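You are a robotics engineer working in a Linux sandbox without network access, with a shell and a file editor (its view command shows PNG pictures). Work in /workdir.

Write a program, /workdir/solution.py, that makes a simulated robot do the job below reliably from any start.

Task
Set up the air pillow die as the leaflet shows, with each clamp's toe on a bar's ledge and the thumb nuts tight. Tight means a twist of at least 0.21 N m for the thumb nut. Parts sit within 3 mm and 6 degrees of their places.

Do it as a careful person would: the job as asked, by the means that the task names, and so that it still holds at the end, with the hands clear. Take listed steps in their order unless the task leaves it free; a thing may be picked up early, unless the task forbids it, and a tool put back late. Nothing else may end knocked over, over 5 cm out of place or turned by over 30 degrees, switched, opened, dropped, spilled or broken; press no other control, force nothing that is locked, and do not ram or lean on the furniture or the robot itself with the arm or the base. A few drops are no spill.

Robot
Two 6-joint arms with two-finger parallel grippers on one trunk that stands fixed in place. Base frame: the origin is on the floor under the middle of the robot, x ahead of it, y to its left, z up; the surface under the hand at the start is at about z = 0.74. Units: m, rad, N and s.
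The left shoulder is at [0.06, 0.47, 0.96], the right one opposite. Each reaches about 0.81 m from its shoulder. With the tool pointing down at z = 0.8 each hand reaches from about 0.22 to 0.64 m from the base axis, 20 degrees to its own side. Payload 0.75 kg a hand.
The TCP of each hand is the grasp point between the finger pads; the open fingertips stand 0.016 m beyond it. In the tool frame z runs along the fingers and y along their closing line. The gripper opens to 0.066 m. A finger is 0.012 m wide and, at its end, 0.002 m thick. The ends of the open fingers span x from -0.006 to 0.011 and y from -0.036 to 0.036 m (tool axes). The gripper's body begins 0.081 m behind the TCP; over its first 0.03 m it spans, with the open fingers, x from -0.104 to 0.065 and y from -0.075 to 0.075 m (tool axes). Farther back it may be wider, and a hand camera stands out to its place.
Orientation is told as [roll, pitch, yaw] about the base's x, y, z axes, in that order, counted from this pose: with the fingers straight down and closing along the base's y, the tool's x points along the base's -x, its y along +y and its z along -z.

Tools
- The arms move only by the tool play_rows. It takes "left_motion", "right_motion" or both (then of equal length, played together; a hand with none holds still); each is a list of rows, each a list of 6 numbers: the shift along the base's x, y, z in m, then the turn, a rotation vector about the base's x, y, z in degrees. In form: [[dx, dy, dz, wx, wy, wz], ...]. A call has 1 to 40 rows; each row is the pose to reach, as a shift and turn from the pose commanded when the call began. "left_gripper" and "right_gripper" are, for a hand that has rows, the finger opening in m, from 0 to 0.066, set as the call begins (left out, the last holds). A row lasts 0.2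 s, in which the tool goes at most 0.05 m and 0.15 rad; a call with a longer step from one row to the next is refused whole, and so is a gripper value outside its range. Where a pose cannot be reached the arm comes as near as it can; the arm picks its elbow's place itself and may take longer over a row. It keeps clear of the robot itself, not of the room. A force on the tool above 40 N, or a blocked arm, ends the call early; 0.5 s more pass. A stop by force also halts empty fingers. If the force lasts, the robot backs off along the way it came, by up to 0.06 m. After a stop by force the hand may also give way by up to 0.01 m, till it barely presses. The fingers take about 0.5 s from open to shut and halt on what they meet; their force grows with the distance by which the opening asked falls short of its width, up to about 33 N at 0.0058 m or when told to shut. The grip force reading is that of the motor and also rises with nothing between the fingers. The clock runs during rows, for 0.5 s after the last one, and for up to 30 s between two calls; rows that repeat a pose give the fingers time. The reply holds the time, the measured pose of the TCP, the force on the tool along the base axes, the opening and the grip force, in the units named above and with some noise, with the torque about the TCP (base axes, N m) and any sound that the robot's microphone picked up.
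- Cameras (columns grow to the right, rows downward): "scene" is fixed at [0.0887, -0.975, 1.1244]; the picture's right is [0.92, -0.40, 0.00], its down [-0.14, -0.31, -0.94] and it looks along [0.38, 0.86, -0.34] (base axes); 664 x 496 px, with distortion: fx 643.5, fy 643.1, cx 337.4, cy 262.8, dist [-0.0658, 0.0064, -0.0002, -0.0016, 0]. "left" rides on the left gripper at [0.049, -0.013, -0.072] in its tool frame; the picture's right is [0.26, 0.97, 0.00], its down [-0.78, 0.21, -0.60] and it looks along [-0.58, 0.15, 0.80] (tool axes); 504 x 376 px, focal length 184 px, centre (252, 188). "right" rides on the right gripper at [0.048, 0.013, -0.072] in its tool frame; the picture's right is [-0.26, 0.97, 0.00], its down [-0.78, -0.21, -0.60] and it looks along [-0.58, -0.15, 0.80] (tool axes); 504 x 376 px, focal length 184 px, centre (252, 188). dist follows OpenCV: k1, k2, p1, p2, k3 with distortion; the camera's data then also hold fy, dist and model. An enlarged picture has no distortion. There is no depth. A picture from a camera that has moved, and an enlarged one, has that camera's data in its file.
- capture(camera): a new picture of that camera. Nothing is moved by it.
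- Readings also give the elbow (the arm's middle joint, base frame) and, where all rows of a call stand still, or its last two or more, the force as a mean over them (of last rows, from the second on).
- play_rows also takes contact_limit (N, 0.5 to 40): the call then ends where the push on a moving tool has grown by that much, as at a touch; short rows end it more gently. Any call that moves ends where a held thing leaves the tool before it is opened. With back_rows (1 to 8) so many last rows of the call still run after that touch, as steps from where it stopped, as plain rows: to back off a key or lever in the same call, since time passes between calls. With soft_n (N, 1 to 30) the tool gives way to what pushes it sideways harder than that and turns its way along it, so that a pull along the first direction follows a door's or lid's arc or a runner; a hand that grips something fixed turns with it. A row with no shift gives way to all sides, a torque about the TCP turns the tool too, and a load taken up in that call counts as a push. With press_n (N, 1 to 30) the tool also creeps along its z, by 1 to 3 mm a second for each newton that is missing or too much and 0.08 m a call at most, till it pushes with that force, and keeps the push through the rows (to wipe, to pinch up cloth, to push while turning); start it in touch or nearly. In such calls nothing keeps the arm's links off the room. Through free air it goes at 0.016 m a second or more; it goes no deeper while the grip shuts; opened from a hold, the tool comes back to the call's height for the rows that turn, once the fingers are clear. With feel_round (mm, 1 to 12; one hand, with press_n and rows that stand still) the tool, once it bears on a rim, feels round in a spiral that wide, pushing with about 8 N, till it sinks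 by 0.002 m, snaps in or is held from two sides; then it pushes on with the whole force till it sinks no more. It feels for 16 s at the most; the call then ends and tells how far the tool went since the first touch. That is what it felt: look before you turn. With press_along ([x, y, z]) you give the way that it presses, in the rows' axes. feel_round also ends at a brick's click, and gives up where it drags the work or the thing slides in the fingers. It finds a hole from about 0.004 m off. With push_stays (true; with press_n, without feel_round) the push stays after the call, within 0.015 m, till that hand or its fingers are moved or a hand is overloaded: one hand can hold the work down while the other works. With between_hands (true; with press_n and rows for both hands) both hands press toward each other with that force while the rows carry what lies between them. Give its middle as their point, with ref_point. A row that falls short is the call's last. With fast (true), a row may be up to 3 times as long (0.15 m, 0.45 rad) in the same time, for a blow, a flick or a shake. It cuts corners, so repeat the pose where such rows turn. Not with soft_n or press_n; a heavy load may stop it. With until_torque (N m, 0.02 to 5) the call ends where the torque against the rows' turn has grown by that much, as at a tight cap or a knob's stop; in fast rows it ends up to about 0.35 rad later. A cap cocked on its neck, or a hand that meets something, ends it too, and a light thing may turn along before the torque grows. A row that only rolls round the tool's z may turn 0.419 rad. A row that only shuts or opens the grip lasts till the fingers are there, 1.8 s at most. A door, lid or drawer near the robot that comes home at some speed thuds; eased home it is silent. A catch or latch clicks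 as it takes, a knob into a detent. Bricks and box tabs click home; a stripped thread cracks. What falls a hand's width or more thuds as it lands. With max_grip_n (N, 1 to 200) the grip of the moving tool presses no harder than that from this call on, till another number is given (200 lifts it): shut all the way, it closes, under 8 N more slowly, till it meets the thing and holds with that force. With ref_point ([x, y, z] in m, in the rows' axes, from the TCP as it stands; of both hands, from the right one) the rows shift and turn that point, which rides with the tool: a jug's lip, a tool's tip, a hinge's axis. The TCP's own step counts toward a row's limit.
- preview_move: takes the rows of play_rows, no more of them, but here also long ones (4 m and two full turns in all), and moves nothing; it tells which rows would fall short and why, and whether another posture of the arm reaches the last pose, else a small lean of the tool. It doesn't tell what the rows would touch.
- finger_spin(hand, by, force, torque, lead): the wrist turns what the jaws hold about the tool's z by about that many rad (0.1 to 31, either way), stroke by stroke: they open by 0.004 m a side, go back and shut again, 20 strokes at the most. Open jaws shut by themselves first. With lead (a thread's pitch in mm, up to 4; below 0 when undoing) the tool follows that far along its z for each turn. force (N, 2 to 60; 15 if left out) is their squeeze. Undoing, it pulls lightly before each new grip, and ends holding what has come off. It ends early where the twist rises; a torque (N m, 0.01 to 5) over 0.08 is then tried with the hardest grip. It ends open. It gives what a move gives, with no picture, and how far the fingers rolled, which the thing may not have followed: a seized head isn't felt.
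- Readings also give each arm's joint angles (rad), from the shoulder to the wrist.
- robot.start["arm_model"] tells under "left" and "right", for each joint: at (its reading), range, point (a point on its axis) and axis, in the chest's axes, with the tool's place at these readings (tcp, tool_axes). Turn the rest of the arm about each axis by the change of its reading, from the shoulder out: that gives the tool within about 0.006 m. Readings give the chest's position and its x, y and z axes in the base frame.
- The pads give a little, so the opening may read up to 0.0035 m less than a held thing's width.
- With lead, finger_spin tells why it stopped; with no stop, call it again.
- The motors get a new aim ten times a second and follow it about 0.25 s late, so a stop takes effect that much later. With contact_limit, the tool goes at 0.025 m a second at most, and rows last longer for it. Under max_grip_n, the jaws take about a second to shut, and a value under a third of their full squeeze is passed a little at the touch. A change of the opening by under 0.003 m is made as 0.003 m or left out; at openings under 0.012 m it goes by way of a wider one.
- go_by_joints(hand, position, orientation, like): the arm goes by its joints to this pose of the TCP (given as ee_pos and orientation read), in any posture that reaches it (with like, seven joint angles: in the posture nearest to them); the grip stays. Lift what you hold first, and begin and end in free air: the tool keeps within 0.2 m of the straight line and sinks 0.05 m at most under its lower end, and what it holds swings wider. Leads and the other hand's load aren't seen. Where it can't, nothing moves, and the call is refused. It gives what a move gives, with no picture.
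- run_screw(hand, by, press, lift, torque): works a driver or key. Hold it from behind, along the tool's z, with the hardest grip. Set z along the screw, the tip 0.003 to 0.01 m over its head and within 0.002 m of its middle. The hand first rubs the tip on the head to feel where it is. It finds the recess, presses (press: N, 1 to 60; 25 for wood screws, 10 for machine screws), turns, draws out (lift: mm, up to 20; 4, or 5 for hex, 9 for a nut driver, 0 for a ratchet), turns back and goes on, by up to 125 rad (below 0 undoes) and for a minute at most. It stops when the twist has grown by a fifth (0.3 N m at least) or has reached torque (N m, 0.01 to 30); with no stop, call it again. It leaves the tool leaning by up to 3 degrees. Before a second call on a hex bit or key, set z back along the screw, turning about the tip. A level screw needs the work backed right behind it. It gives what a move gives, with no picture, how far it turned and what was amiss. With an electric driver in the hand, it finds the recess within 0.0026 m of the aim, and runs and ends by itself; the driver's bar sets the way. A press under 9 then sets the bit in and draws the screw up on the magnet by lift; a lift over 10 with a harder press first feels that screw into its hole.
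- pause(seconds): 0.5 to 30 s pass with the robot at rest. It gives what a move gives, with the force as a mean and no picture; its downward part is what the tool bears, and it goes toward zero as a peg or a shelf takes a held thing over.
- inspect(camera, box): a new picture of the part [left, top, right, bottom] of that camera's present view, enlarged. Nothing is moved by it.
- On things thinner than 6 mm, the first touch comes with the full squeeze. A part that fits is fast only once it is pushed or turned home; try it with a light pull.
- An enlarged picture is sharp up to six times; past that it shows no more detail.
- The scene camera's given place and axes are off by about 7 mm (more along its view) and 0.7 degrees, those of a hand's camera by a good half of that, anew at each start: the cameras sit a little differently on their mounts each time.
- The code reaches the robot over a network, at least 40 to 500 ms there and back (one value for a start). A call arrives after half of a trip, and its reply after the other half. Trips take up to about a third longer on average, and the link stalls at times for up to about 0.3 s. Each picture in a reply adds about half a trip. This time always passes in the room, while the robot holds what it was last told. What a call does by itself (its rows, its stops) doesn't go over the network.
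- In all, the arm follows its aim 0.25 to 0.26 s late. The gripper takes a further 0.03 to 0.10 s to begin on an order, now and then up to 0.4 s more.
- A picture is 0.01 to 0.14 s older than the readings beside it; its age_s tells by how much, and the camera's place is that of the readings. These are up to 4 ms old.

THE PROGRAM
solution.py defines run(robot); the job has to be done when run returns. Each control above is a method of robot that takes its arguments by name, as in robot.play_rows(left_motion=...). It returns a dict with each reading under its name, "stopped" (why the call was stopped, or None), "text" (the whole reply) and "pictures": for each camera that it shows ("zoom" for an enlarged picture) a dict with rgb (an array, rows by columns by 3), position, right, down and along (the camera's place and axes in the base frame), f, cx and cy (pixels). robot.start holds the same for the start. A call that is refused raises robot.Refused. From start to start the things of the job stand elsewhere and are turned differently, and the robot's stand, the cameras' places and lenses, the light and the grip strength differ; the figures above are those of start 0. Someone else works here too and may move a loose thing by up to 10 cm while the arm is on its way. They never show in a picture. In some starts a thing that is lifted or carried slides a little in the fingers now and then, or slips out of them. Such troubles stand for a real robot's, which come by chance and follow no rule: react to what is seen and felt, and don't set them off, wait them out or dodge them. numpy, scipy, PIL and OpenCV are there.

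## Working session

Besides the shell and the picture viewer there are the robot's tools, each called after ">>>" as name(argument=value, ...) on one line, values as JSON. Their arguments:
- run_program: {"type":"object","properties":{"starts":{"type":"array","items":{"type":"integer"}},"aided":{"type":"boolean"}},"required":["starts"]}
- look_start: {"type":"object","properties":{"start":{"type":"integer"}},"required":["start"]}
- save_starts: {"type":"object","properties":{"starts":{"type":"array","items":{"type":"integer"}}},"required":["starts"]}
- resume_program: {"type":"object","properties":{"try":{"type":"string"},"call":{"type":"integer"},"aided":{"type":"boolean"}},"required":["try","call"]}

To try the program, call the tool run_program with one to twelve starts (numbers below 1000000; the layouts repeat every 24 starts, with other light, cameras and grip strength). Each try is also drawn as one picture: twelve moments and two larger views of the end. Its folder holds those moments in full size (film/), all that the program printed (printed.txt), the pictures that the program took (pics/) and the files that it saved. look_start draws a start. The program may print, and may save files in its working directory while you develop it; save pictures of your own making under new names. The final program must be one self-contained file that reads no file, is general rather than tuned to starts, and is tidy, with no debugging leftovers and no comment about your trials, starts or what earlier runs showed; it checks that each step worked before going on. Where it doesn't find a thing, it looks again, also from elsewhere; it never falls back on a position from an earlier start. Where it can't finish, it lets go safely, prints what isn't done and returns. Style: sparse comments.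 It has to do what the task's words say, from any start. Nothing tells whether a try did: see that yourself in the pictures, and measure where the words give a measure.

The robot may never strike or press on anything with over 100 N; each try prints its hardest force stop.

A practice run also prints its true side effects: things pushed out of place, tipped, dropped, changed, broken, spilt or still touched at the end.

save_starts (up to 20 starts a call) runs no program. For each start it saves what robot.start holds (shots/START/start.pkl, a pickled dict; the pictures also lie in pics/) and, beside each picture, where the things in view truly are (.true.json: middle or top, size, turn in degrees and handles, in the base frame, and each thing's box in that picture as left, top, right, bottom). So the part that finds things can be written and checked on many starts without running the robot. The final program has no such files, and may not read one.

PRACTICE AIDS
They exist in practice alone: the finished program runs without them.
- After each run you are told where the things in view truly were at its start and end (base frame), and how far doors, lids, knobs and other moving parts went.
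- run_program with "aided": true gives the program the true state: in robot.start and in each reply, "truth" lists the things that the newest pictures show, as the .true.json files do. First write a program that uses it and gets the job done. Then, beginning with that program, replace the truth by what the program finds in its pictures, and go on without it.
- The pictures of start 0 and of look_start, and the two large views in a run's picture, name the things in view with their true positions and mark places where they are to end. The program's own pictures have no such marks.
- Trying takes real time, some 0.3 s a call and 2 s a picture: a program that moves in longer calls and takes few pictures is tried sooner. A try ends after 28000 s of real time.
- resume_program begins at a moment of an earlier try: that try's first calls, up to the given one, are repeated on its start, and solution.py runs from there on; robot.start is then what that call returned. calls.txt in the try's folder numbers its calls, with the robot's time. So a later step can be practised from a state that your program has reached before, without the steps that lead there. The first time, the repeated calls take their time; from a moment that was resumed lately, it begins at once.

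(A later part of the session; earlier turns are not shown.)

```bash
cd /workdir; cat src/world.py src/move.py src/models.py
```

```text
TABLE = -0.016
ABOVE = 0.044
COUNT = {"ring": 1, "spot": 2, "corner": 4, "long": 2, "short": 2, "clamp": 4, "nut": 4}
WIDTH = {"ring": 0.04, "spot": 0.02, "corner": 0.012, "long": 0.012, "short": 0.012, "clamp": 0.024, "nut": 0.027}
MASS = {"ring": 0.13, "spot": 0.05, "corner": 0.15, "long": 0.38, "short": 0.19, "clamp": 0.07, "nut": 0.05}
BRASS = ("ring", "spot", "corner", "long", "short")
BARS = ("long", "short")
ROUND = ("ring", "spot", "nut")
STUDS = [rz(k * PI / 2) @ shift(d) for k, d in enumerate((0.102, 0.132, 0.102, 0.132))]
SEATS = {
    "ring": [shift(0, 0.04)],
    "spot": [shift(0, -0.0121), shift(0, -0.05)],
    "corner": [shift(0.03 * x, 0.06 * y, -0.006) @ rz(math.atan2(y, x)) @ shift(0.03) for x in (1, -1) for y in (1, -1)],
    "long": [rz(a) @ shift(0.06, 0, -0.006) for a in (0, PI)],
    "short": [rz(a) @ shift(0.09, 0, -0.006) for a in (PI / 2, -PI / 2)],
    "clamp": STUDS,
    "nut": [t @ shift(z=0.01) for t in STUDS],
}


def box(x0, x1, y0, y1, z0, z1, round_=0.0, frame=np.eye(4)):
    low, high = np.array([x0, y0, z0]) / 1000, np.array([x1, y1, z1]) / 1000
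    return frame @ shift(*(low + high) / 2), (high - low) / 2, round_ / 1000


def post(r, z0, z1, frame=np.eye(4)):
    return box(-r, r, -r, r, z0, z1, r, frame)


def rib(half, frame=np.eye(4)):
    return [box(-6, 6, -half, half, 0, 24.5, 0, frame), box(-2.5, 2.5, -half, half, 0, 32, 0, frame),
            box(0, 12, -half, half, 0, 5.7, 0, frame)]


SOLID = {
    "ring": [post(20, 0, 26)],
    "spot": [post(10, 0, 26)],
    "corner": [b for a in np.radians([-30, 0, 30]) for b in rib(9, shift(-0.03) @ rz(a) @ shift(0.0297))],
    "long": rib(59.2),
    "short": rib(29.2),
    "clamp": [box(-26, 14, -12, 12, 0, 10), box(-34, 0, -12, 12, 0, 6)],
    "nut": [post(14, 0, 14)],
}
FIXED = [box(-220, 900, -900, 900, -100, -16), box(-125, 125, -155, 155, -50, 0), post(12, -9, 7, SEATS["ring"][0]),
         *(post(4, -9, 9, t) for t in SEATS["spot"]), *(post(4, -9, 16, t) for t in STUDS),
         *(box(4, 16, y, y + 2.8, -9, 3.8, 0, t) for t in STUDS for y in (12.7, -15.5))]


def finger_points(opening):
    depth = np.array([15.7, 13, 10, 7, 4, 0, -5, -10, -16, -22, -28, -34, -40, -46, -53, -60]) / 1000
    x0, x1, y0, y1 = (np.interp(-depth, -FINGER[:, 0], FINGER[:, k]) for k in range(1, 5))
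    return np.vstack([np.c_[x0 + (x1 - x0) * u, s * (opening / 2 + y0 + (y1 - y0) * v), depth, (0.0157 - depth) * 0.05]
                      for s in (1, -1) for u in (0, 0.33, 0.67, 1) for v in (0, 1)])


def body_points(side):
    """Points on the gripper's body, each with the room that it should be given."""
    rail = [(x, y, z, 4) for x in (-24, 0, 24) for y in np.linspace(-76, 76, 14) for z in (-66, -99)]
    cube = [(x, y - 13 * side, z, 3) for x, z in ((45, -63), (56, -64), (63, -69), (70, -75), (72, -90))
            for y in (-13, -4, 4, 13)]
    depth_camera = [(x, y, z, 5) for x, z in ((-100, -92), (-111, -114), (-85, -98), (-70, -105), (-55, -112),
                                              (-62, -138), (-87, -126)) for y in (-23, -8, 8, 23)]
    wrist = [(0, 0, z, 42) for z in range(-120, -241, -30)]
    return np.array(rail + cube + depth_camera + wrist) / 1000


def part_points(part):
    mesh = part.mesh
    a, b = mesh.verts[mesh.edges].swapaxes(0, 1)
    pts = np.vstack([a + (b - a) * f for f in np.linspace(0, 1, int(norm(b - a).max() / 0.008) + 2)])
    pts = pts[np.unique(np.round(pts / 0.005), axis=0, return_index=True)[1]]
    return np.c_[pts, np.zeros(len(pts))]


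def clearance(boxes, poses, cloud, cap=0.02):
    """For each pose, the least room between the cloud's points and the boxes."""
    pts = apply(poses.reshape(-1, 4, 4), cloud[:, :3]).reshape(-1, 3).astype(np.float32)
    pad = np.tile(cloud[:, 3], len(pts) // len(cloud))
    room = np.full(len(pts), cap)
    low = np.flatnonzero(pts[:, 2] - pad < 0.035 + cap)
    for frame, half, radius in boxes:
        reach = np.abs(frame[:3, :3]) @ half + cap
        near = low if frame[2, 3] + reach[2] < 0.035 + cap else np.arange(len(pts))
        for k in (1, 0, 2):
            near = near[np.abs(pts[near, k] - frame[k, 3]) < reach[k] + pad[near]]
        if len(near):
            d = np.abs((pts[near] - frame[:3, 3]) @ frame[:3, :3]) - half + [radius, radius, 0]
            flat = norm(np.maximum(d[:, :2], 0)) + np.minimum(d[:, :2].max(1), 0) - radius
            gap = np.hypot(np.maximum(flat, 0), np.maximum(d[:, 2], 0)) + np.minimum(np.maximum(flat, d[:, 2]), 0)
            room[near] = np.minimum(room[near], gap - pad[near])
    return room.reshape(poses.shape[:-2] + (len(cloud),)).min(-1)


class Part:
    def __init__(self, kind, where):
        self.kind, self.mesh, self.pose, self.seat = kind, MESH[kind], where, None
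        self.failures, self.tight = 0, False

    @property
    def centre(self):
        return apply(self.pose, self.mesh.centre)

    def boxes(self, where=None):
        return [((self.pose if where is None else where) @ t, half, r) for t, half, r in SOLID[self.kind]]


class Bench:
    """What is known to stand where."""

    def __init__(self, base):
        self.base, self.parts, self.leads, self.leaflet = base, [], [], None

    def boxes(self, skip=None):
        out = FIXED + [box(-300, 178, -620, 620, 0, 834, 0, self.base)]
        if self.leaflet is not None:
            out.append(box(-6, 90, -222, 222, -20, 310, 0, self.leaflet @ ry(PI / 6)))
        return out + [b for p in self.parts if p is not skip for b in p.boxes()]

    def add(self, part):
        """A new sighting replaces what it overlaps, and the oldest of its kind if there are too many."""
        loose = [p for p in self.parts if p.seat is None]
        clash = [p for p in loose if clearance(p.boxes(), part.pose, part_points(part)) < -0.003]
        same = [p for p in self.parts if p.kind == part.kind and p not in clash]
        if len(same) >= COUNT[part.kind]:
            clash += sorted((p for p in same if p in loose), key=lambda p: norm(p.centre - part.centre))[:1]
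        self.parts = [p for p in self.parts if p not in clash] + [part]

    def lose(self, part):
        self.parts = [p for p in self.parts if p is not part]
        self.leads.append(part.centre)

    def seated(self, seat):
        return next((p for p in self.parts if p.seat is seat), None)

    def level(self, place):
        return np.where((np.abs(place[..., 0]) < 0.125) & (np.abs(place[..., 1]) < 0.155), 0.0, TABLE)

    def on_table(self, place, margin=0.0):
        x, y = place[..., 0], place[..., 1]
        return (x > margin - 0.22) & (x < 0.36 - margin) & (np.abs(y) < 0.69 - margin)


class Workplace:
    """The two arms and the bench: moving through free air, and looking."""

    def __init__(self, robot):
        scene = Picture(robot.start["pictures"]["scene"])
        plate = find_plate(scene)
        x, y, _ = (scene.told @ plate.t)[:3, 3]
        self.robot, self.bench = robot, Bench(shift(-x, -y, TABLE - 0.74))
        self.arms = [Arm(robot, hand, self.bench.base) for hand in ("left", "right")]
        self.active = None
        cam, seeds = inv(plate.t), []
        for y, yaw in itertools.product((-0.15, 0, 0.15), np.linspace(-0.2, 0.2, 5)):
            for score, t in slide_search(scene, MESH["leaflet"], plate.t @ shift(0.24, y, TABLE) @ rz(yaw), 60, count=1):
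                seeds.append((score, shift(*on_level(scene, cam, scene.project(t[:3, 3]), TABLE)) @ rz(yaw)))
        seeds.sort(key=lambda s: -s[0])
        self.bench.leaflet = find_leaflet(scene, cam, [t for _, t in seeds[:8]], 0.05).t
        self.cells = np.array([(x, y, TABLE) for x in np.arange(-0.19, 0.3, 0.04) for y in np.arange(-0.66, 0.67, 0.04)])
        self.unseen = np.ones(len(self.cells), bool)
        dbg("scene", plate.score, self.bench.base[:3, 3] * -1000, self.bench.leaflet[:3, 3] * 1000)  #DBG

    def home(self, arm):
        return arm.chain.ik(shift(0.33, 0.42 * arm.side, 1.0) @ DOWN)

    def cloud(self, arm, opening=None):
        pts = np.vstack([finger_points(arm.opening if opening is None else opening), body_points(arm.side)])
        if arm.held:
            load = part_points(arm.held)
            pts = np.vstack([pts, np.c_[apply(inv(arm.grasp), load[:, :3]), load[:, 3]]])
        return pts

    def hover(self, arm, t, least=0.0):
        """The pose above t at which the hand and its load clear all that stands on the plate."""
        cloud = self.cloud(arm)
        return shift(z=max(ABOVE - (apply(t, cloud[:, :3])[:, 2] - cloud[:, 3]).min(), least)) @ t

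    def rise(self, arm, least=0.0):
        goal = self.hover(arm, arm.pose, least)
        if goal[2, 3] > arm.pose[2, 3] + 0.005:
            first = shift(z=min(0.012, goal[2, 3] - arm.pose[2, 3])) @ arm.pose
            arm.follow(arm.line(first, 0.005) + arm.line(goal, 0.015, first))
        if arm.lost:
            arm.sync(arm.ik(shift(z=0.01) @ goal, True))

    def use(self, arm):
        if self.active not in (None, arm):
            other, self.active = self.active, None
            self.travel(other, self.home(other))
        self.active = arm

    def travel(self, arm, goal, **options):
        """Move to the given joint readings by the lowest way that is clear."""
        self.rise(arm)
        boxes, cloud, ends = self.bench.boxes(), self.cloud(arm), np.array([arm.q, goal])
        poses = arm.fk(ends)
        enough = min(0.01, clearance(boxes, poses, cloud).min() - 0.003)
        inward = (arm.shoulder - poses[:, :3, 3]) * [1, 1, 0]
        inward *= np.clip(norm(inward) - 0.33, 0, 0.3)[:, None] / norm(inward)[:, None]
        best = None
        for lift, pull in ((0, 0), (0.03, 0), (0.03, 0.2), (0.07, 0.2), (0.07, 0.5), (0.14, 0.5), (0.14, 1)):
            via = arm.ik(shift(*(inward * pull + [0, 0, lift]).T) @ poses, True)
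            stops = [arm.q, *(ends + (via - arm.ik(poses, True) + PI) % (2 * PI) - PI if lift else []), goal]
            fine = np.vstack([np.linspace(a, b, int(np.abs(b - a).sum() / 0.05) + 2) for a, b in zip(stops, stops[1:])])
            room = min(clearance(boxes, arm.fk(fine), cloud).min(), arm.slack(fine).min() + 0.06)
            if best is None or room > best[0]:
                best = room, stops
            if room > enough:
                break
        room, stops = best
        if room < enough: dbg("travel room", room * 1000, enough * 1000)  #DBG
        arm.follow([q for a, b in zip(stops, stops[1:]) for q in arm.arc(a, b)], **options)

    def viewpoints(self, arm, point, distance, yaws=np.arange(12) * PI / 6):
        """Reachable joint readings that show a point clear of the fingers, and how slanted each view is."""
        away = math.atan2(*(point - arm.shoulder)[1::-1])
        slant, yaw = np.array(list(itertools.product(np.radians(np.arange(0, 61, 12)), yaws))).T
        tools = shift(*point) @ rz(away) @ ry(-slant) @ rz(yaw + PI / 2) @ rx(PI) @ shift(z=-distance) @ rx(-0.42) @ arm.tool
        q, cloud = arm.ik(tools), self.cloud(arm)
        good = (arm.slack(q) > 0.02) & (apply(tools, cloud[:, :3])[..., 2].min(1) > ABOVE) & (np.abs(q[:, 3]) < 1.4)
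        good[good] = clearance(self.bench.boxes(), tools[good], cloud, 0.03) > 0.025
        return q[good], slant[good]

    def look(self, arm):
        """Take a picture, and learn from it what there is to learn."""
        view = View(self.bench, arm)
        view.plate = sight_plate(view)
        if len(arm.sights) > 2:
            self.unseen &= ~self.covers(view.pic, view.cam, scan(view))
        return view

    def covers(self, pic, cam, clear):
        out = np.ones(len(self.cells), bool)
        for corner in ((-0.03, -0.03, 0), (-0.03, 0.03, 0), (0.03, -0.03, 0), (0.03, 0.03, 0), (0, 0, 0.03)):
            pts = apply(inv(cam), self.cells + corner)
            uv = pic.project(pts)
            out &= (pts[:, 2] > 0.02) & pic.shows(uv)
        uv = pic.project(apply(inv(cam), self.cells))
        return out if clear is None else out & (sample(clear.astype(np.uint8), uv.clip(-9, 999)) > 0)

    def calibrate(self, arm):
        self.use(arm)
        arm.jaws(0.066)
        for q in self.viewpoints(arm, np.array([-0.1, 0.3 * arm.side, 0]), 0.25)[0][:6]:
            if sight_fingers(arm):
                break
            self.travel(arm, q)
        plan = [(0, 0, 0.32, 0), (-0.02, 0.03, 0.27, 1.2), (-0.02, 0.03, 0.27, -1.2), (-0.05, 0.06, 0.22, 2.2),
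                (-0.05, 0.06, 0.22, -2.2), (0.06, -0.05, 0.24, 0)]
        for k, (x, y, distance, yaw) in enumerate(plan * 3):
            if k >= len(plan) and len(arm.sights) >= 5:
                break
            q, slant = self.viewpoints(arm, np.array([x, y * arm.side, 0]), distance, yaw + np.array([0, -0.4, 0.4]))
            if len(q):
                self.travel(arm, q[0])
                view = self.look(arm)
                dbg("cal", arm.hand, view.plate, slant[0], arm.q)  #DBG
                if not view.plate and len(arm.sights) == 1:
                    arm.forget()
                if view.plate and len(arm.sights) > 2:
                    fit = find_leaflet(view.pic, view.cam, [self.bench.leaflet], 0.01, view.others())
                    dbg("leaflet", fit.score, fit.count, apart(fit.t, self.bench.leaflet) * 1000)  #DBG
                    if fit.score > 0.65 and fit.count > 40:
                        self.bench.leaflet = fit.t
        dbg("params", arm.params * 1000)  #DBG
        return len(arm.sights) >= 4

    def missing(self):
        return [k for k in COUNT if sum(p.kind == k for p in self.bench.parts) < COUNT[k]]

    def inspect(self, point, distance=0.27, variant=0):
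        """Look at a place from where most of the unseen table shows too."""
        reach = {arm: norm((point - arm.shoulder)[:2]) for arm in self.arms}
        free = [a for a in self.arms if not a.held]
        arm = min(free, key=lambda a: reach[a] - 0.08 * (a is self.active))
        q, slant = self.viewpoints(arm, point, distance, (np.arange(12) + variant / 3) * PI / 6)
        if len(q) == 0 or reach[arm] > 0.85:
            return None
        gain = [(self.unseen & self.covers(arm.frame, cam, None) & (norm(self.cells - cam[:3, 3]) < 1.6 * cam[2, 3])).sum()
                for cam in arm.camera(q)]
        self.use(arm)
        self.travel(arm, q[np.argmax(0.5 * np.log(np.add(gain, 3)) - 2 * slant - 0.1 * np.abs(q - arm.q).max(1))], opening=0.066)
        return self.look(arm)

    def search(self, near=None, rounds=2):
        """Look over the table, first at what was glimpsed, till every part is known."""
        bench = self.bench
        for attempt in range(rounds):
            tried = []
            while self.missing():
                origin = self.active.pose[:3, 3] if near is None else near
                bench.leads = [p for p in bench.leads if all(norm(p - t) > 0.035 for t in tried)
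                               and clearance([b for part in bench.parts for b in part.boxes()], shift(*p), np.zeros((1, 4))) > 0.012]
                under = apply(inv(bench.leaflet), self.cells)
                cells = np.flatnonzero(self.unseen & (bench.level(self.cells) == TABLE)
                                       & ((under[:, 0] < -0.01) | (np.abs(under[:, 1]) > 0.22)))
                if bench.leads:
                    point = min(bench.leads, key=lambda p: norm(p - origin))
                    tried.append(point)
                elif len(cells):
                    k = min(cells, key=lambda k: norm(self.cells[k] - origin) + 2 * (near is None) * norm(self.cells[k]))
                    self.unseen[k], point = False, self.cells[k]
                else:
                    break
                self.inspect(point, (0.27, 0.2)[attempt % 2], attempt)
                dbg("search", self.active.hand, point * 1000, len(bench.leads), self.unseen.sum(), self.missing())  #DBG
            if not self.missing():
                return True
            self.unseen[:] = True
        return False

    def begin(self):
        for arm in self.arms:
            arm.sync(self.home(arm))
        return all([self.calibrate(arm) for arm in self.arms])


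RIB = [(12, 5.7, 0.4), (12, 23.8, 0.3), (8, 32, 1), (4, 32, 1), (0, 23.8, 0.3), (0, 0, 1), (18, 0, 1), (18, 5.7, 1)]


def bar_mesh(length):
    return sweep([(r - 6, z, w) for r, z, w in RIB], [(0, -length / 2, 0), (0, length / 2, 0)], False)


def tube_mesh(foot_bore, bore, outer, top, n):
    return lathe([(foot_bore, 10, 0), (foot_bore, 0, 0.5), (outer, 0, 1), (outer, 17.2, 0), (top, 26, 1),
                  (bore, 26, 1), (bore, 13, 0)], n=n)


def clamp_mesh():
    body = sweep([(-34, 0, 1), (14, 0, 1), (14, 9.9, 1), (-21.7, 9.9, 0), (-34, 4, 1)],
                 [(0, -11.9, 0), (0, 11.9, 0)], False)
    return join([body, lathe([(5, 9.95, -1), (4.7, 9.95, 1.5)], n=20, solid=False),
                 lathe([(4.7, -0.05, 1.5), (5, -0.05, -1)], n=20, solid=False)])


def peg_mesh(radius, height, x, y, n=16):
    return lathe([(radius, 0, 1), (radius, height - 1.1, 0), (radius - 1.1, height, 0), (0.01, height, -1)],
                 x, y, n, False)


def plate_mesh():
    ring = [(sx * 30, sy * 60.1, (k + i / 8) * PI / 2)
            for k, (sx, sy) in enumerate(((1, 1), (-1, 1), (-1, -1), (1, -1))) for i in range(9)]
    groove = sweep([(54, 0, -1), (43.4, 0, 0), (42.65, -1.2, 1), (42.65, -6, -1), (23.15, -6, -1),
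                    (23.15, -1.2, 1), (22.4, 0, 0), (12, 0, -1)], ring, True, False)
    slab = block(-125, 125, -155, 155, -16, 0)
    slab = Mesh(slab.verts, slab.faces, {e: 1.0 if slab.verts[list(e), 2].min() == 0 else 0.3 for e in slab.sharp})
    pieces = [slab, groove, peg_mesh(11.92, 7, 0, 39.95, 28), peg_mesh(3.92, 9, 0, -12.1), peg_mesh(3.92, 9, 0, -50)]
    for k, s in enumerate((102, 132, 102, 132)):
        fences = [block(s + 4.1, s + 15.9, y, y + 2.8, 0, 3.8) for y in (12.7, -15.5)]
        pieces.append(join([peg_mesh(3.9, 15.9, s, 0), *fences]).moved(rz(k * PI / 2)))
    mesh = join(pieces)
    mesh.tris = mesh.tris[len(slab.tris):]
    return mesh


# Each part stands on its frame's origin; x points to the ledge of an electrode and the heel of a clamp.
MESH = {
    "ring": tube_mesh(12.65, 14.9, 20, 18, 32),
    "spot": tube_mesh(4.65, 4.95, 10, 8.05, 24),
    "corner": sweep([(r + 24, z, w) for r, z, w in RIB],
                    [(-30, 0, a) for a in np.radians(np.linspace(-45, 45, 13))], False),
    "long": bar_mesh(118.4),
    "short": bar_mesh(58.4),
    "clamp": clamp_mesh(),
    "nut": lathe([(4.33, 0, 0.3), (10, 0, -1), (10, 3, -1), (13.8, 3, -1), (13.8, 13.3, -1), (13.45, 14, 1),
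                  (4.33, 14, 1.5)]),
    "plate": plate_mesh(),
    "slab": block(-125, 125, -155, 155, -16, 0),
    "leaflet": block(0, 3, -213.5, 213.5, 0, 302).moved(ry(PI / 6)),
}

# Cross-sections of a finger in the tool frame, from the tip back: z, x from, x to, y from, y to.
FINGER = np.array([(15.7, -1.6, 8.25, 0, 1.7), (-22, -15, 15.85, 3.65, 18.4), (-33, -19, 19, 4.7, 22.5),
                   (-39, -21.5, 25.5, 5.3, 24), (-46, -24.5, 28.5, 6, 25), (-53, -26, 27, 6.7, 25.5),
                   (-58, -26, 22.5, 7, 26), (-80, -22, 22, 7, 27)]) / 1000


def finger_corners(opening, side):
    return np.array([[(x, side * (y + opening / 2), z) for x, y in ((a, c), (a, d), (b, d), (b, c))]
                     for z, a, b, c, d in FINGER])


def fingers_mesh(opening):
    faces = [(i, (i + 1) % 4, (i + 1) % 4 + 4, i + 4) for i in range(4)] + [(3, 2, 1, 0), (4, 5, 6, 7)]
    cut = {(4, 5): -1, (5, 6): -1, (6, 7): -1, (4, 7): -1}
    return join([Mesh(finger_corners(opening, s)[:2].reshape(-1, 3), [f[::s] for f in faces], cut) for s in (1, -1)])
```

```bash
cd /workdir; cat src/plan.py src/see.py
```

```text
LOWEST = {"ring": 0.009, "spot": 0.009, "corner": 0.012, "long": 0.01, "short": 0.01, "clamp": 0.002, "nut": 0.0035}
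# How far above its seat a part first meets what guides it.
ENTRY = {"ring": 0.007, "spot": 0.009, "corner": 0.006, "long": 0.032, "short": 0.032, "clamp": 0.016, "nut": 0.0057}
PAD = shift(0.0033, 0, 0.0132)
CIRCLE = np.arange(180) * PI / 90
TILTS = np.radians([0, 10, 18, 25, 31, 36, 40, 43, 46, 48, 50, -10, -18, -25, -31, -36, -40, -43])


class Grasp:
    """A pose of the tool in a part's frame."""

    def __init__(self, kind, tilt, along=0.0, flip=0.0, lift=0.0):
        self.tilt, self.along = tilt, along  #DBG
        height = LOWEST[kind] + lift + 0.0025 * math.cos(tilt) + 0.0049 * abs(math.sin(tilt))
        if kind in BARS:
            frame = shift(0, along, height) @ rz(PI / 2)
        elif kind == "corner":
            frame = shift(-0.03) @ rz(along / 0.03) @ shift(0.03, 0, height) @ rz(PI / 2)
        else:
            frame = shift(along, 0, height)
        self.tool = frame @ rz(flip) @ ry(-tilt) @ DOWN @ inv(PAD)
        scale = {"nut": 0.004, "corner": 0.016}.get(kind, 0.025)
        self.cost = 2 * tilt ** 2 - 0.3 * min(tilt, 0) + ((along + 0.009 * (kind == "clamp")) / scale) ** 2 + 150 * lift


def grasps(kind):
    along = {"long": (0, 10, -10, 20, -20, 30, -30, 36, -36), "short": (0, 10, -10, 18, -18), "corner": (0, 7, -7, 14, -14),
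             "clamp": (-9, -13, -6, -3, 1), "nut": (0, -2)}.get(kind, (0,))
    return [Grasp(kind, tilt, a / 1000, flip) for tilt in TILTS for a in along for flip in (0, PI)[:1 + (kind not in ROUND)]]


GRASPS = {kind: grasps(kind) for kind in COUNT}
TURNING = [Grasp("nut", tilt, along, 0, lift) for tilt in TILTS for along in (0, -0.002) for lift in (0, 0.002, 0.004)]


def tools_of(chosen):
    return np.array([g.tool for g in chosen])[:, None]


def rate(arm, boxes, tools, opening, least=0.0005):
    """The cost of having the tool at each pose: infinite out of reach or in collision."""
    q = arm.ik(tools)
    slack = arm.slack(q)
    cost = np.full(slack.shape, np.inf)
    good = (slack > 0) & (arm.slack(arm.ik(shift(z=0.05) @ tools, True)) > -0.02)
    if good.any():
        cloud = np.vstack([finger_points(opening), body_points(arm.side)])
        room = clearance(boxes[2:], tools[good], cloud, 0.005)
        room = np.minimum(room, clearance(boxes[:2], tools[good], cloud + [0, 0, 0, -0.003], 0.005))
        cost[good] = np.where(room > least, 2 * (1 - room / 0.005) ** 2, np.inf) + 0.6 * np.exp(-slack[good] / 0.08)
    return cost + 0.03 * q[..., 5] ** 2 + 0.1 * q[..., 3] ** 2


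def pick_costs(bench, arm, part):
    """For each grasp its cost, the part's pose once gripped, and the opening to come with.

    A part whose sides cannot be met squarely is turned by the closing fingers.
    """
    kind, boxes, tools = part.kind, bench.boxes(part), tools_of(GRASPS[part.kind])
    pads, own = shift(*(tools @ PAD)[..., :3, 3].transpose(2, 0, 1)), [g.cost for g in GRASPS[kind]]
    best, sources, openings = np.full(len(tools), np.inf), np.tile(np.eye(4), (len(tools), 1, 1)), np.zeros(len(tools))
    for twist in np.radians([0] if kind in ROUND else [0, 12, 22, 32, 42, 52, 60]):
        extra = 1.2 * (twist > 0) + 3 * twist ** 2
        if best.min() < extra:
            break
        poses = part.pose @ (rz(CIRCLE[None, ::3]).repeat(len(tools), 0) if kind in ROUND
                             else pads @ rz(np.unique([twist, -twist])) @ inv(pads))
        opening = min(WIDTH[kind] / math.cos(twist) + 0.012 + 0.028 * math.tan(twist), 0.066)
        cost = rate(arm, boxes, poses @ tools, opening)
        good = np.isfinite(cost)
        cloud = np.vstack([finger_points(opening) + [0, 0, 0, 0.001], body_points(arm.side)])
        clear = clearance(part.boxes(), (poses @ tools)[good], cloud) > 0
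        if twist:
            clear &= clearance(boxes[1:], poses[good], part_points(part)) > 0.004
        cost[good] += np.where(clear, extra, np.inf)
        k = np.flatnonzero(cost.min(1) + own < best)
        best[k], sources[k], openings[k] = (cost.min(1) + own)[k], poses[k, cost.argmin(1)[k]], opening
    return best + part.failures, sources, openings


def releases(kind):
    """Poses about its seat in which a part may be let go, to drop home from there, and what each costs."""
    if kind in BARS:
        lean = np.radians([0, 3, -3, 6, -6, 9, -9, 12, -12, -15, -18])
        poses = shift(0.003, 0, 0.003 * (lean != 0) + 0.009 * np.abs(np.sin(lean))) @ ry(lean) @ shift(-0.003, 0, -0.003 * (lean != 0))
        return poses, 0.5 * (lean != 0) + 40 * lean ** 2
    if kind == "clamp":
        height, lean, yaw = np.array([(0, 0, 0), (2.5, 0, 0), (7, 0, 0), (12, 0, 0)] + [
            (h, s * a, s * y) for s in (1, -1) for h, a, y in
            ((7, 6, 0), (12, 6, 0), (7, 0, 12), (7, 0, 18), (12, 0, 12), (12, 0, 16), (12, 0, 20), (12, 0, 25))]).T
        lean, yaw = np.radians([lean, yaw])
        return shift(z=height / 1000) @ rz(yaw) @ rx(lean), 0.12 * height + 4 * np.abs(lean) + 2 * (yaw != 0) + np.abs(yaw)
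    return rz(CIRCLE[::3] if kind in ROUND else np.zeros(1)), 0.0


def sweeps(arm, boxes, seat, tools, least=0.0005):
    """For each grasp of a nut on its stud: the cost of its best clockwise stroke, where that begins, and its length."""
    poses = seat @ rz(CIRCLE) @ tools
    cost = rate(arm, boxes, poses, WIDTH["nut"] + 0.008, least)
    roll = arm.ik(poses)[..., 5]
    cost[np.abs(roll - np.roll(roll, 1, 1)) > 1] = np.inf
    worst, best, out = cost, np.full(len(cost), np.inf), np.zeros((2, len(cost)))
    for k in range(1, len(CIRCLE)):
        worst = np.maximum(worst, np.roll(cost, k, 1))
        total = worst.min(1) + 2 / CIRCLE[k]
        better = (total < best) & (k > 8)
        best[better], out[0, better], out[1, better] = total[better], CIRCLE[worst.argmin(1)][better], CIRCLE[k]
    return best, *out


def seat_costs(arm, boxes, kind, seat, tools, least=0.0005):
    """For each grasp its cost at a seat, and the pose in which the part is let go."""
    if kind == "nut":
        seat = seat @ shift(z=ENTRY[kind] - 0.0005)
        cost, begin, _ = sweeps(arm, boxes, seat, tools, least)
        return cost / 2, seat @ rz(begin)
    poses, extra = releases(kind)
    cost = rate(arm, boxes, seat @ poses @ tools, WIDTH[kind] + 0.005, least) + extra
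    return cost.min(1), seat @ poses[cost.argmin(1)]


def pushes(seat, side):
    """Poses of the shut fingers against one side of a clamp's toe, once the clamp is straight, and their costs."""
    yaw, tilt, roll = np.radians(list(itertools.product(range(0, 360, 8), (0, 20, 32, 38, 41, 44), (0, -15, 15, -30, 30, 180)))).T
    turned = rz(yaw) @ ry(-tilt) @ DOWN @ rz(roll)
    pts = apply(turned, finger_points(0)[:, :3])
    poses, costs = [], []
    for low, x in itertools.product((0.003, 0.005), (-0.02, -0.015, -0.011)):
        z = low - pts[..., 2].min(1)
        tip = pts[np.arange(len(z)), np.where(pts[..., 2] + z[:, None] < 0.0095, side * pts[..., 1], 1).argmin(1)]
        poses.append(seat @ shift(x - tip[:, 0], side * 0.0119 - tip[:, 1], z) @ turned)
        costs.append(tilt ** 2 + 100 * (x + low))
    return np.vstack(poses), np.concatenate(costs)


def best_few(cost, count=6):
    return [k for k in np.argsort(cost)[:count] if np.isfinite(cost[k])]


class Move:
    """One carry; `seated` tells whether it ends at the seat or on the table."""

    def __init__(self, cost, arm, part, target, seated, grasp=None, source=None, opening=None):
        self.cost, self.arm, self.part, self.target, self.seated = cost, arm, part, target, seated
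        self.grasp, self.source, self.opening = grasp, source, opening


class Plan:
    """The ways of bringing a part to a seat: at once, or by setting it down to take it afresh."""

    def __init__(self, bench, arms, part, seat):
        self.bench, self.arms, self.part, self.seat = bench, arms, part, seat
        self.boxes, self.options = bench.boxes(part), GRASPS[part.kind]

    def ends(self):
        return {arm: seat_costs(arm, self.boxes, self.part.kind, self.seat, tools_of(self.options)) for arm in self.arms}

    def stops(self):
        """Free poses on the table, each with the cost of going on from there."""
        part, bench, cloud = self.part, self.bench, part_points(self.part)
        cells = np.array([(x, y, TABLE) for x in np.arange(-0.172, 0.13, 0.043) for y in np.arange(-0.4, 0.41, 0.016)])
        cells = cells[clearance(self.boxes[1:], shift(*cells.T), np.array([[0, 0, 0.008, 0]]), 0.04) > 0.03]
        cells = cells[np.argsort(norm(cells - [-0.17, 0, 0]))[:44]]
        poses = shift(*cells.T)[:, None] @ rz(CIRCLE[::10]) @ shift(*-part.mesh.centre[:2])
        room = clearance(self.boxes[1:], poses, cloud, 0.025)
        good = (room > 0.008) & bench.on_table(apply(poses, cloud[:, :3]), 0.012).all(-1)
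        onward = np.full(room.shape, 50.0)
        for arm in self.arms:
            cost = self.ends[arm][0] + [g.cost for g in self.options]
            takes = [rate(arm, self.boxes, poses[good] @ self.options[k].tool, WIDTH[part.kind] + 0.016) for k in [0] + best_few(cost)]
            for take, k in zip(takes[1:], best_few(cost)):
                onward[good] = np.minimum(onward[good], cost[k] + np.minimum(take, take.min(initial=50) + 2.5 + takes[0]))
        if part.kind in ROUND:
            onward = onward.min(1, keepdims=True)
        return poses[good], (onward + 1.2 + 20 * (0.025 - room))[good]

    def relay(self, arm, tool):
        poses, onward = self.stops
        cost = rate(arm, self.boxes, poses @ tool, WIDTH[self.part.kind] + 0.012) + onward
        return [Move(cost[k], arm, self.part, poses[k], False) for k in best_few(cost, 1)]

    def least(self):
        """No way round by the table costs less than this."""
        return 1.2 + min((cost + [g.cost for g in self.options]).min() for cost, _ in self.ends.values())

    def from_table(self, bound=np.inf):
        picks, moves = {arm: pick_costs(self.bench, arm, self.part) for arm in self.arms}, []
        for arm, (cost, sources, openings) in picks.items():
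            total, targets = cost + self.ends[arm][0], self.ends[arm][1]
            moves += [Move(total[k], arm, self.part, targets[k], True, self.options[k], sources[k], openings[k])
                      for k in best_few(total, 1)]
        for arm, (cost, sources, openings) in picks.items():
            for k in best_few(cost):
                if cost[k] + self.least() + 0.2 < min([bound] + [m.cost for m in moves]):
                    moves += [Move(m.cost + cost[k], arm, self.part, m.target, False, self.options[k], sources[k], openings[k])
                              for m in self.relay(arm, self.options[k].tool)]
        return min((m for m in moves if m.cost < min(bound, 50)), key=lambda m: m.cost, default=None)

    def from_hand(self, arm, may_seat=True):
        cost, targets = seat_costs(arm, self.boxes, self.part.kind, self.seat, arm.grasp[None, None], -0.001)
        moves = [Move(cost[0], arm, self.part, targets[0], True)] if may_seat and np.isfinite(cost[0]) else []
        if not moves or cost[0] > self.least():
            moves += self.relay(arm, arm.grasp)
        return min(moves, key=lambda m: m.cost, default=None)


def choose(bench, arms, parts, seat):
    """The cheapest first move over all the parts that could fill a seat."""
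    best, shared = None, None
    for part in sorted(parts, key=lambda p: norm(p.centre - seat[:3, 3])):
        plan = Plan(bench, arms, part, seat)
        if shared and bench.level(part.centre) == TABLE:
            plan.ends = shared
        best = plan.from_table(best.cost if best else np.inf) or best
        shared = plan.ends if bench.level(part.centre) == TABLE else shared
    return best


def silhouette(pic, mesh, t, mask=None, scale=1.0):
    mask = np.zeros(np.round(pic.size[::-1] * scale).astype(int), np.uint8) if mask is None else mask
    cam = apply(t, mesh.verts)
    if cam[:, 2].max() > 0.01:
        cam[:, 2] = np.maximum(cam[:, 2], 0.003)
        uv = np.round(((pic.project(cam) + 0.5) * scale - 0.5) * 8).astype(np.int32)
        for k in np.flatnonzero(((inv(t)[:3, 3] - mesh.anchors) * mesh.normals).sum(1) > 0):
            cv2.fillPoly(mask, [uv[list(mesh.faces[k])]], 1, shift=3)
    return mask


def grown(mask, pixels):
    disc = cv2.getStructuringElement(cv2.MORPH_ELLIPSE, (2 * int(pixels) + 1,) * 2)
    return cv2.dilate(mask.astype(np.uint8), disc) > 0


def on_level(pic, cam, uv, z):
    """Where the rays of pixels meet a level plane; rays that do not go down end far away."""
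    rays = pic.rays(uv) @ cam[:3, :3].T
    return cam[:3, 3] + rays * (cam[2, 3] - z) / np.maximum(-rays[..., 2:], 1e-3)


def zoom_box(pic, uv, margin=1.35):
    low, high = uv.min(0), uv.max(0)
    size = pic.size * np.clip(((high - low + 8) * margin / pic.size).max(), 0.2, 1)
    corner = np.clip((low + high - size) / 2, 0, pic.size - size)
    return np.round(np.r_[corner, corner + size])


class View:
    """A hand camera's picture, split into brass, steel and bare table."""

    def __init__(self, bench, arm, box=None):
        self.bench, self.arm, self.pic = bench, arm, arm.picture(box)

    @property
    def cam(self):
        return self.arm.camera(self.arm.q)

    def others(self, skip=None):
        eye = inv(self.cam)
        out = [(p.mesh, eye @ p.pose) for p in self.bench.parts if p is not skip]
        held = self.arm.held
        return out + ([(held.mesh, self.arm.tool @ inv(self.arm.grasp))] if held not in (None, skip) else [])

    def split(self):
        pic, eye = self.pic, inv(self.cam)
        r, g, b = np.moveaxis(pic.tone, -1, 0)
        self.ground = on_level(pic, self.cam, np.indices(pic.size).T, TABLE)
        self.open = (pic.hidden == 0) & self.bench.on_table(self.ground, -0.03)
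        if self.bench.leaflet is not None:
            self.open &= ~grown(silhouette(pic, MESH["leaflet"], eye @ self.bench.leaflet), pic.f / 70)
        self.plate_mask = grown(silhouette(pic, MESH["slab"], eye), pic.f / 110)
        self.bare = self.open & ~self.plate_mask & self.bench.on_table(self.ground, 0.006)
        self.brass = (b + 4 < 0.62 * (np.minimum(r, g) + 4)) & (r > 0.8 * g) & self.open
        green = (g - (r + b) / 2) / (g + 60)
        table, window = (self.bare & ~self.brass & (green > 0.08)).astype(np.float32), (int(pic.f / 2.5),) * 2
        dark = g * cv2.blur(table, window) < 0.58 * cv2.blur(g * table, window)
        self.steel = ((green < 0.07) | dark) & self.bare & ~grown(self.brass, pic.f / 80)
        return self

    def mask(self, kind):
        """The pixels that have a kind's colour, and those where that can be told."""
        return (self.brass, self.open) if kind in BRASS else (self.steel, self.bare)

    def coloured(self, part, where):
        """How much of a part's silhouette has its colour, as far as that can be told."""
        colour, told = self.split().mask(part.kind)
        seen = (silhouette(self.pic, part.mesh, inv(self.cam) @ where) > 0) & told
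        for mesh, t in self.others(part):
            seen &= silhouette(self.pic, mesh, t) == 0
        return (colour[seen].sum() + 200) / (seen.sum() + 200)

    def fit(self, part, where, spread, reach=0.004):
        """A part's pose from its edges; the spread (or covariance) is about the world's axes."""
        t = inv(self.cam) @ where
        axes = np.kron(np.eye(2), where[:3, :3])
        px = max(reach * self.pic.f / max(apply(t, part.mesh.centre)[2], 0.05), 3)
        cover = spread if np.ndim(spread) == 2 else np.diag(np.square(spread))
        fit = fit_edges([self.pic], part.mesh, t, axes.T @ cover @ axes, self.others(part),
                        reach=[r for r in (px, px / 2, px / 4) if r > 3] + [3], gap=5)
        fit.t = self.cam @ fit.t
        return fit


def closeup(bench, arm, mesh, where):
    uv = arm.frame.project(apply(inv(arm.camera(arm.q)) @ where, mesh.verts))
    return View(bench, arm, zoom_box(arm.frame, np.clip(uv, 0, arm.frame.size)))


def standing(kind):
    return [0.01, 0.01, 0.0004, 0.004, 0.004, 0.001 if kind in ROUND else 0.2]


def guesses(view, kinds, blob, free):
    """Poses whose silhouettes cover a blob best."""
    pic, cam, scale = view.pic, view.cam, 0.25
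    small = [cv2.resize(m.astype(np.float32), None, fx=scale, fy=scale, interpolation=cv2.INTER_AREA) for m in (blob, free)]
    wide = [np.pad(m, 16) for m in small]
    middle = np.argwhere(blob).mean(0)[::-1]
    floor = float(view.bench.level(on_level(pic, cam, middle, 0.008)))
    out = []
    for kind in kinds:
        mesh = MESH[kind]
        for yaw in np.arange(1 if kind in ROUND else 30) * PI / 15:
            def placed(uv):
                return shift(*on_level(pic, cam, uv, floor + mesh.centre[2])) @ rz(yaw) @ shift(*-mesh.centre)
            shape = silhouette(pic, mesh, inv(cam) @ placed(middle), scale=scale).astype(np.float32)
            if shape.sum() > 0.3 * small[0].sum():
                inside, outside = (cv2.matchTemplate(m, shape, cv2.TM_CCORR) for m in wide)
                cover = inside / (small[0].sum() + 1.5 * outside)
                v, u = np.unravel_index(cover.argmax(), cover.shape)
                out.append((cover.max(), kind, placed(middle + (np.array([u, v]) - 16) / scale)))
    out.sort(key=lambda g: -g[0])
    return [g for g in out[:8] if g[0] > 0.8 * out[0][0]]


def identify(view, blob, brass):
    """The part that a blob of the wide picture shows, or None."""
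    close = View(view.bench, view.arm, zoom_box(view.pic, np.argwhere(blob)[:, ::-1], 1.6)).split()
    pic, kinds = close.pic, [k for k in COUNT if (k in BRASS) == brass]
    colour, told = close.mask(kinds[0])
    for mesh, t in close.others():
        told = told & ~grown(silhouette(pic, mesh, t), 3)
    near = sample(grown(blob, 2).astype(np.uint8), view.pic.project(pic.rays(np.indices(pic.size).T))) > 0
    blob, free = colour & told & near, told & ~colour
    best, best_worth = None, 1.15
    for _, kind, where in guesses(close, kinds, blob, free) if blob.sum() > 200 else []:
        part = Part(kind, where)
        fit = close.fit(part, where, standing(kind))
        shape = silhouette(pic, part.mesh, inv(close.cam) @ fit.t) > 0
        whole = pic.shows(pic.project(apply(inv(close.cam) @ fit.t, part.mesh.verts)), 5).mean()
        cover = (shape & blob).sum() / (blob.sum() + 1.5 * (shape & free).sum())
        worth = fit.score + cover
        keep("guess", kind=kind, t=fit.t, score=fit.score, worth=worth, whole=whole, cam=close.cam)  #DBG
        if worth > best_worth and fit.score > 0.45:
            sure = whole > (0.99 if kind in BARS else 0.8) and (shape & told).sum() > 0.6 * shape.sum()
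            part.pose, best_worth = fit.t, worth
            best = part if sure and (kind != "short" or cover > 0.72) else None
    dbg("identify", best and best.kind, best and best.centre * 1000, best and math.degrees(heading(best.pose)), best_worth)  #DBG
    return best


def scan(view):
    """Forget loose parts that have gone from their places, and add the ones that are new."""
    bench, pic, eye = view.bench, view.split().pic, inv(view.cam)
    shapes = {p: silhouette(pic, p.mesh, eye @ p.pose) > 0 for p in bench.parts}
    known = np.zeros_like(view.open)
    if view.arm.held:
        known = grown(silhouette(pic, view.arm.held.mesh, view.arm.tool @ inv(view.arm.grasp)), 8)
    piles = sum(shapes.values(), known.astype(int))
    for part, shape in shapes.items():
        colour, told = view.mask(part.kind)
        seen = shape & told & (piles == 1) & (~view.plate_mask | (part.pose[2, 3] > TABLE / 2))
        steep = view.cam[2, 3] - TABLE > 0.35 * norm(part.centre - view.cam[:3, 3])
        if part.seat is None and steep and seen.sum() > max(60, 0.4 * shape.sum()) and colour[seen].mean() < 0.25:
            dbg("gone", part.kind, part.centre * 1000, colour[seen].mean())  #DBG
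            bench.lose(part)
        else:
            known |= grown(shape, 2 + 0.002 * pic.f / max(apply(eye, part.centre)[2], 0.05))
    rays = view.ground - view.cam[:3, 3]
    depth, fall = rays @ view.cam[:3, 2], -rays[..., 2] / norm(rays)
    clear = view.open & (fall > 0.55) & (norm(rays) < 0.55)
    edges = cv2.morphologyEx(pic.tone, cv2.MORPH_GRADIENT, np.ones((5, 5))).max(2) / 4
    for brass, colour in ((True, view.brass), (False, view.steel)):
        count, labels = cv2.connectedComponents(cv2.morphologyEx((colour & ~known).astype(np.uint8), cv2.MORPH_OPEN, np.ones((3, 3))))
        for blob in (labels == k for k in range(1, count)):
            area = ((depth[blob] / pic.f) ** 2 * depth[blob] / norm(rays[blob]) / fall[blob]).sum()
            rim = grown(blob, 3) & ~blob
            if 1.6e-4 < area < 0.012 and clear[blob].mean() > 0.5 and (brass or np.median(edges[rim]) > 5):
                part = identify(view, blob, brass) if view.open[rim].mean() > 0.8 and blob[2:-2, 2:-2].sum() == blob.sum() else None
                if part:
                    bench.add(part)
                elif brass or view.bare[rim].mean() > 0.6:
                    bench.leads.append(on_level(pic, view.cam, np.argwhere(blob).mean(0)[::-1], TABLE + 0.01))
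    return clear


def sight_plate(view):
    """Teach the arm where its camera is; tells whether the plate was seen."""
    arm, pic, cam, plate = view.arm, view.pic, view.cam, MESH["plate"]
    guess, doubt, others = inv(cam), 5 * arm.doubt(arm.q), view.others()
    spread = np.sqrt(np.diag(doubt))
    blur = pic.f * (spread[3:].max() + spread[:3].max() / max(cam[2, 3], 0.05))

    def refine(t, reach):
        return fit_edges([pic], plate, t, doubt, others, reach, guess, cam[:3, 3])

    fit = refine(guess, (max(min(blur, 8), 3), 3, 2))
    if blur > 8 and fit.score < 0.75:
        seeds = [s for roll in np.linspace(-0.15, 0.15, 7) for s in slide_search(pic, plate, rz(roll) @ guess, min(blur, 80))]
        seeds.sort(key=lambda s: -s[0])
        fit = max([fit] + [refine(t, (16, 12, 8, 4, 2)) for _, t in seeds[:8]], key=lambda f: f.score)
        fit = max([fit] + [refine(t, (8, 4, 2)) for _, t in slide_search(pic, plate, fit.t, 20)], key=lambda f: f.score)
    miss = apart(fit.t, guess, cam[:3, 3])
    chi = miss @ inv(doubt) @ miss
    good = fit.count > 70 and (fit.score > 0.62 and chi < 12 or fit.score > 0.5 and chi < 3 and blur < 8)
    keep("plate", hand=arm.hand, q=arm.q, fit=fit, cam=cam, good=good, load=arm.load, tcp=apply(inv(fit.t), arm.tool[:3, 3]) - arm.pose[:3, 3])  #DBG
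    if not good and fit.count > 70: dbg("plate?", fit.score, fit.count, miss * 1000)  #DBG
    if good:
        arm.learn(arm.q, fit)
    return good


def sight_fingers(arm):
    """Measure how the camera sits on the gripper."""
    wide, close = (Picture(arm.shot(box)) for box in (None, (168, 100, 336, 226)))
    mesh, pivot = fingers_mesh(arm.opening), arm.eye0[:3, 3]
    fit = fit_edges([wide], mesh, arm.tool, [0.004] * 6, reach=(16, 12, 8, 4), pivot=pivot, gap=4)
    fit = fit_edges([wide, close], mesh, fit.t, [0.004] * 6, reach=(8, 4, 2, 2), prior=arm.tool, pivot=pivot, gap=4)
    dbg("fingers", arm.hand, fit.score, apart(fit.t, arm.tool, pivot) * 1000)  #DBG
    if fit.score > 0.8:
        arm.tool, arm.eye0 = fit.t, inv(fit.t)
        arm.adopt(arm.params)
    return fit.score > 0.8


def find_plate(pic):
    """The plate's pose in the scene camera's frame."""
    plate = MESH["plate"]
    seeds = [s for x in (0.4, 0.56) for y in (-0.15, -0.05, 0.05, 0.15)
             for s in slide_search(pic, plate, inv(pic.told) @ shift(x, y, 0.74 - TABLE), 70, count=2)]
    seeds.sort(key=lambda s: -s[0])
    return max((fit_edges([pic], plate, t, [0.06] * 3 + [0.015, 0.015, 0.025], reach=(12, 8, 4, 2))
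                for _, t in seeds[:8]), key=lambda f: f.score)


def find_leaflet(pic, cam, starts, spread, others=()):
    mesh, eye = MESH["leaflet"], inv(cam)
    fits = [fit_edges([pic], mesh, eye @ t, [spread, spread, 0.003, 0.008, 0.008, 4 * spread], others, (16, 10, 6, 3), pivot=np.zeros(3))
            for t in starts]
    best = max(fits, key=lambda f: f.score)
    best.t = cam @ best.t
    return best
```

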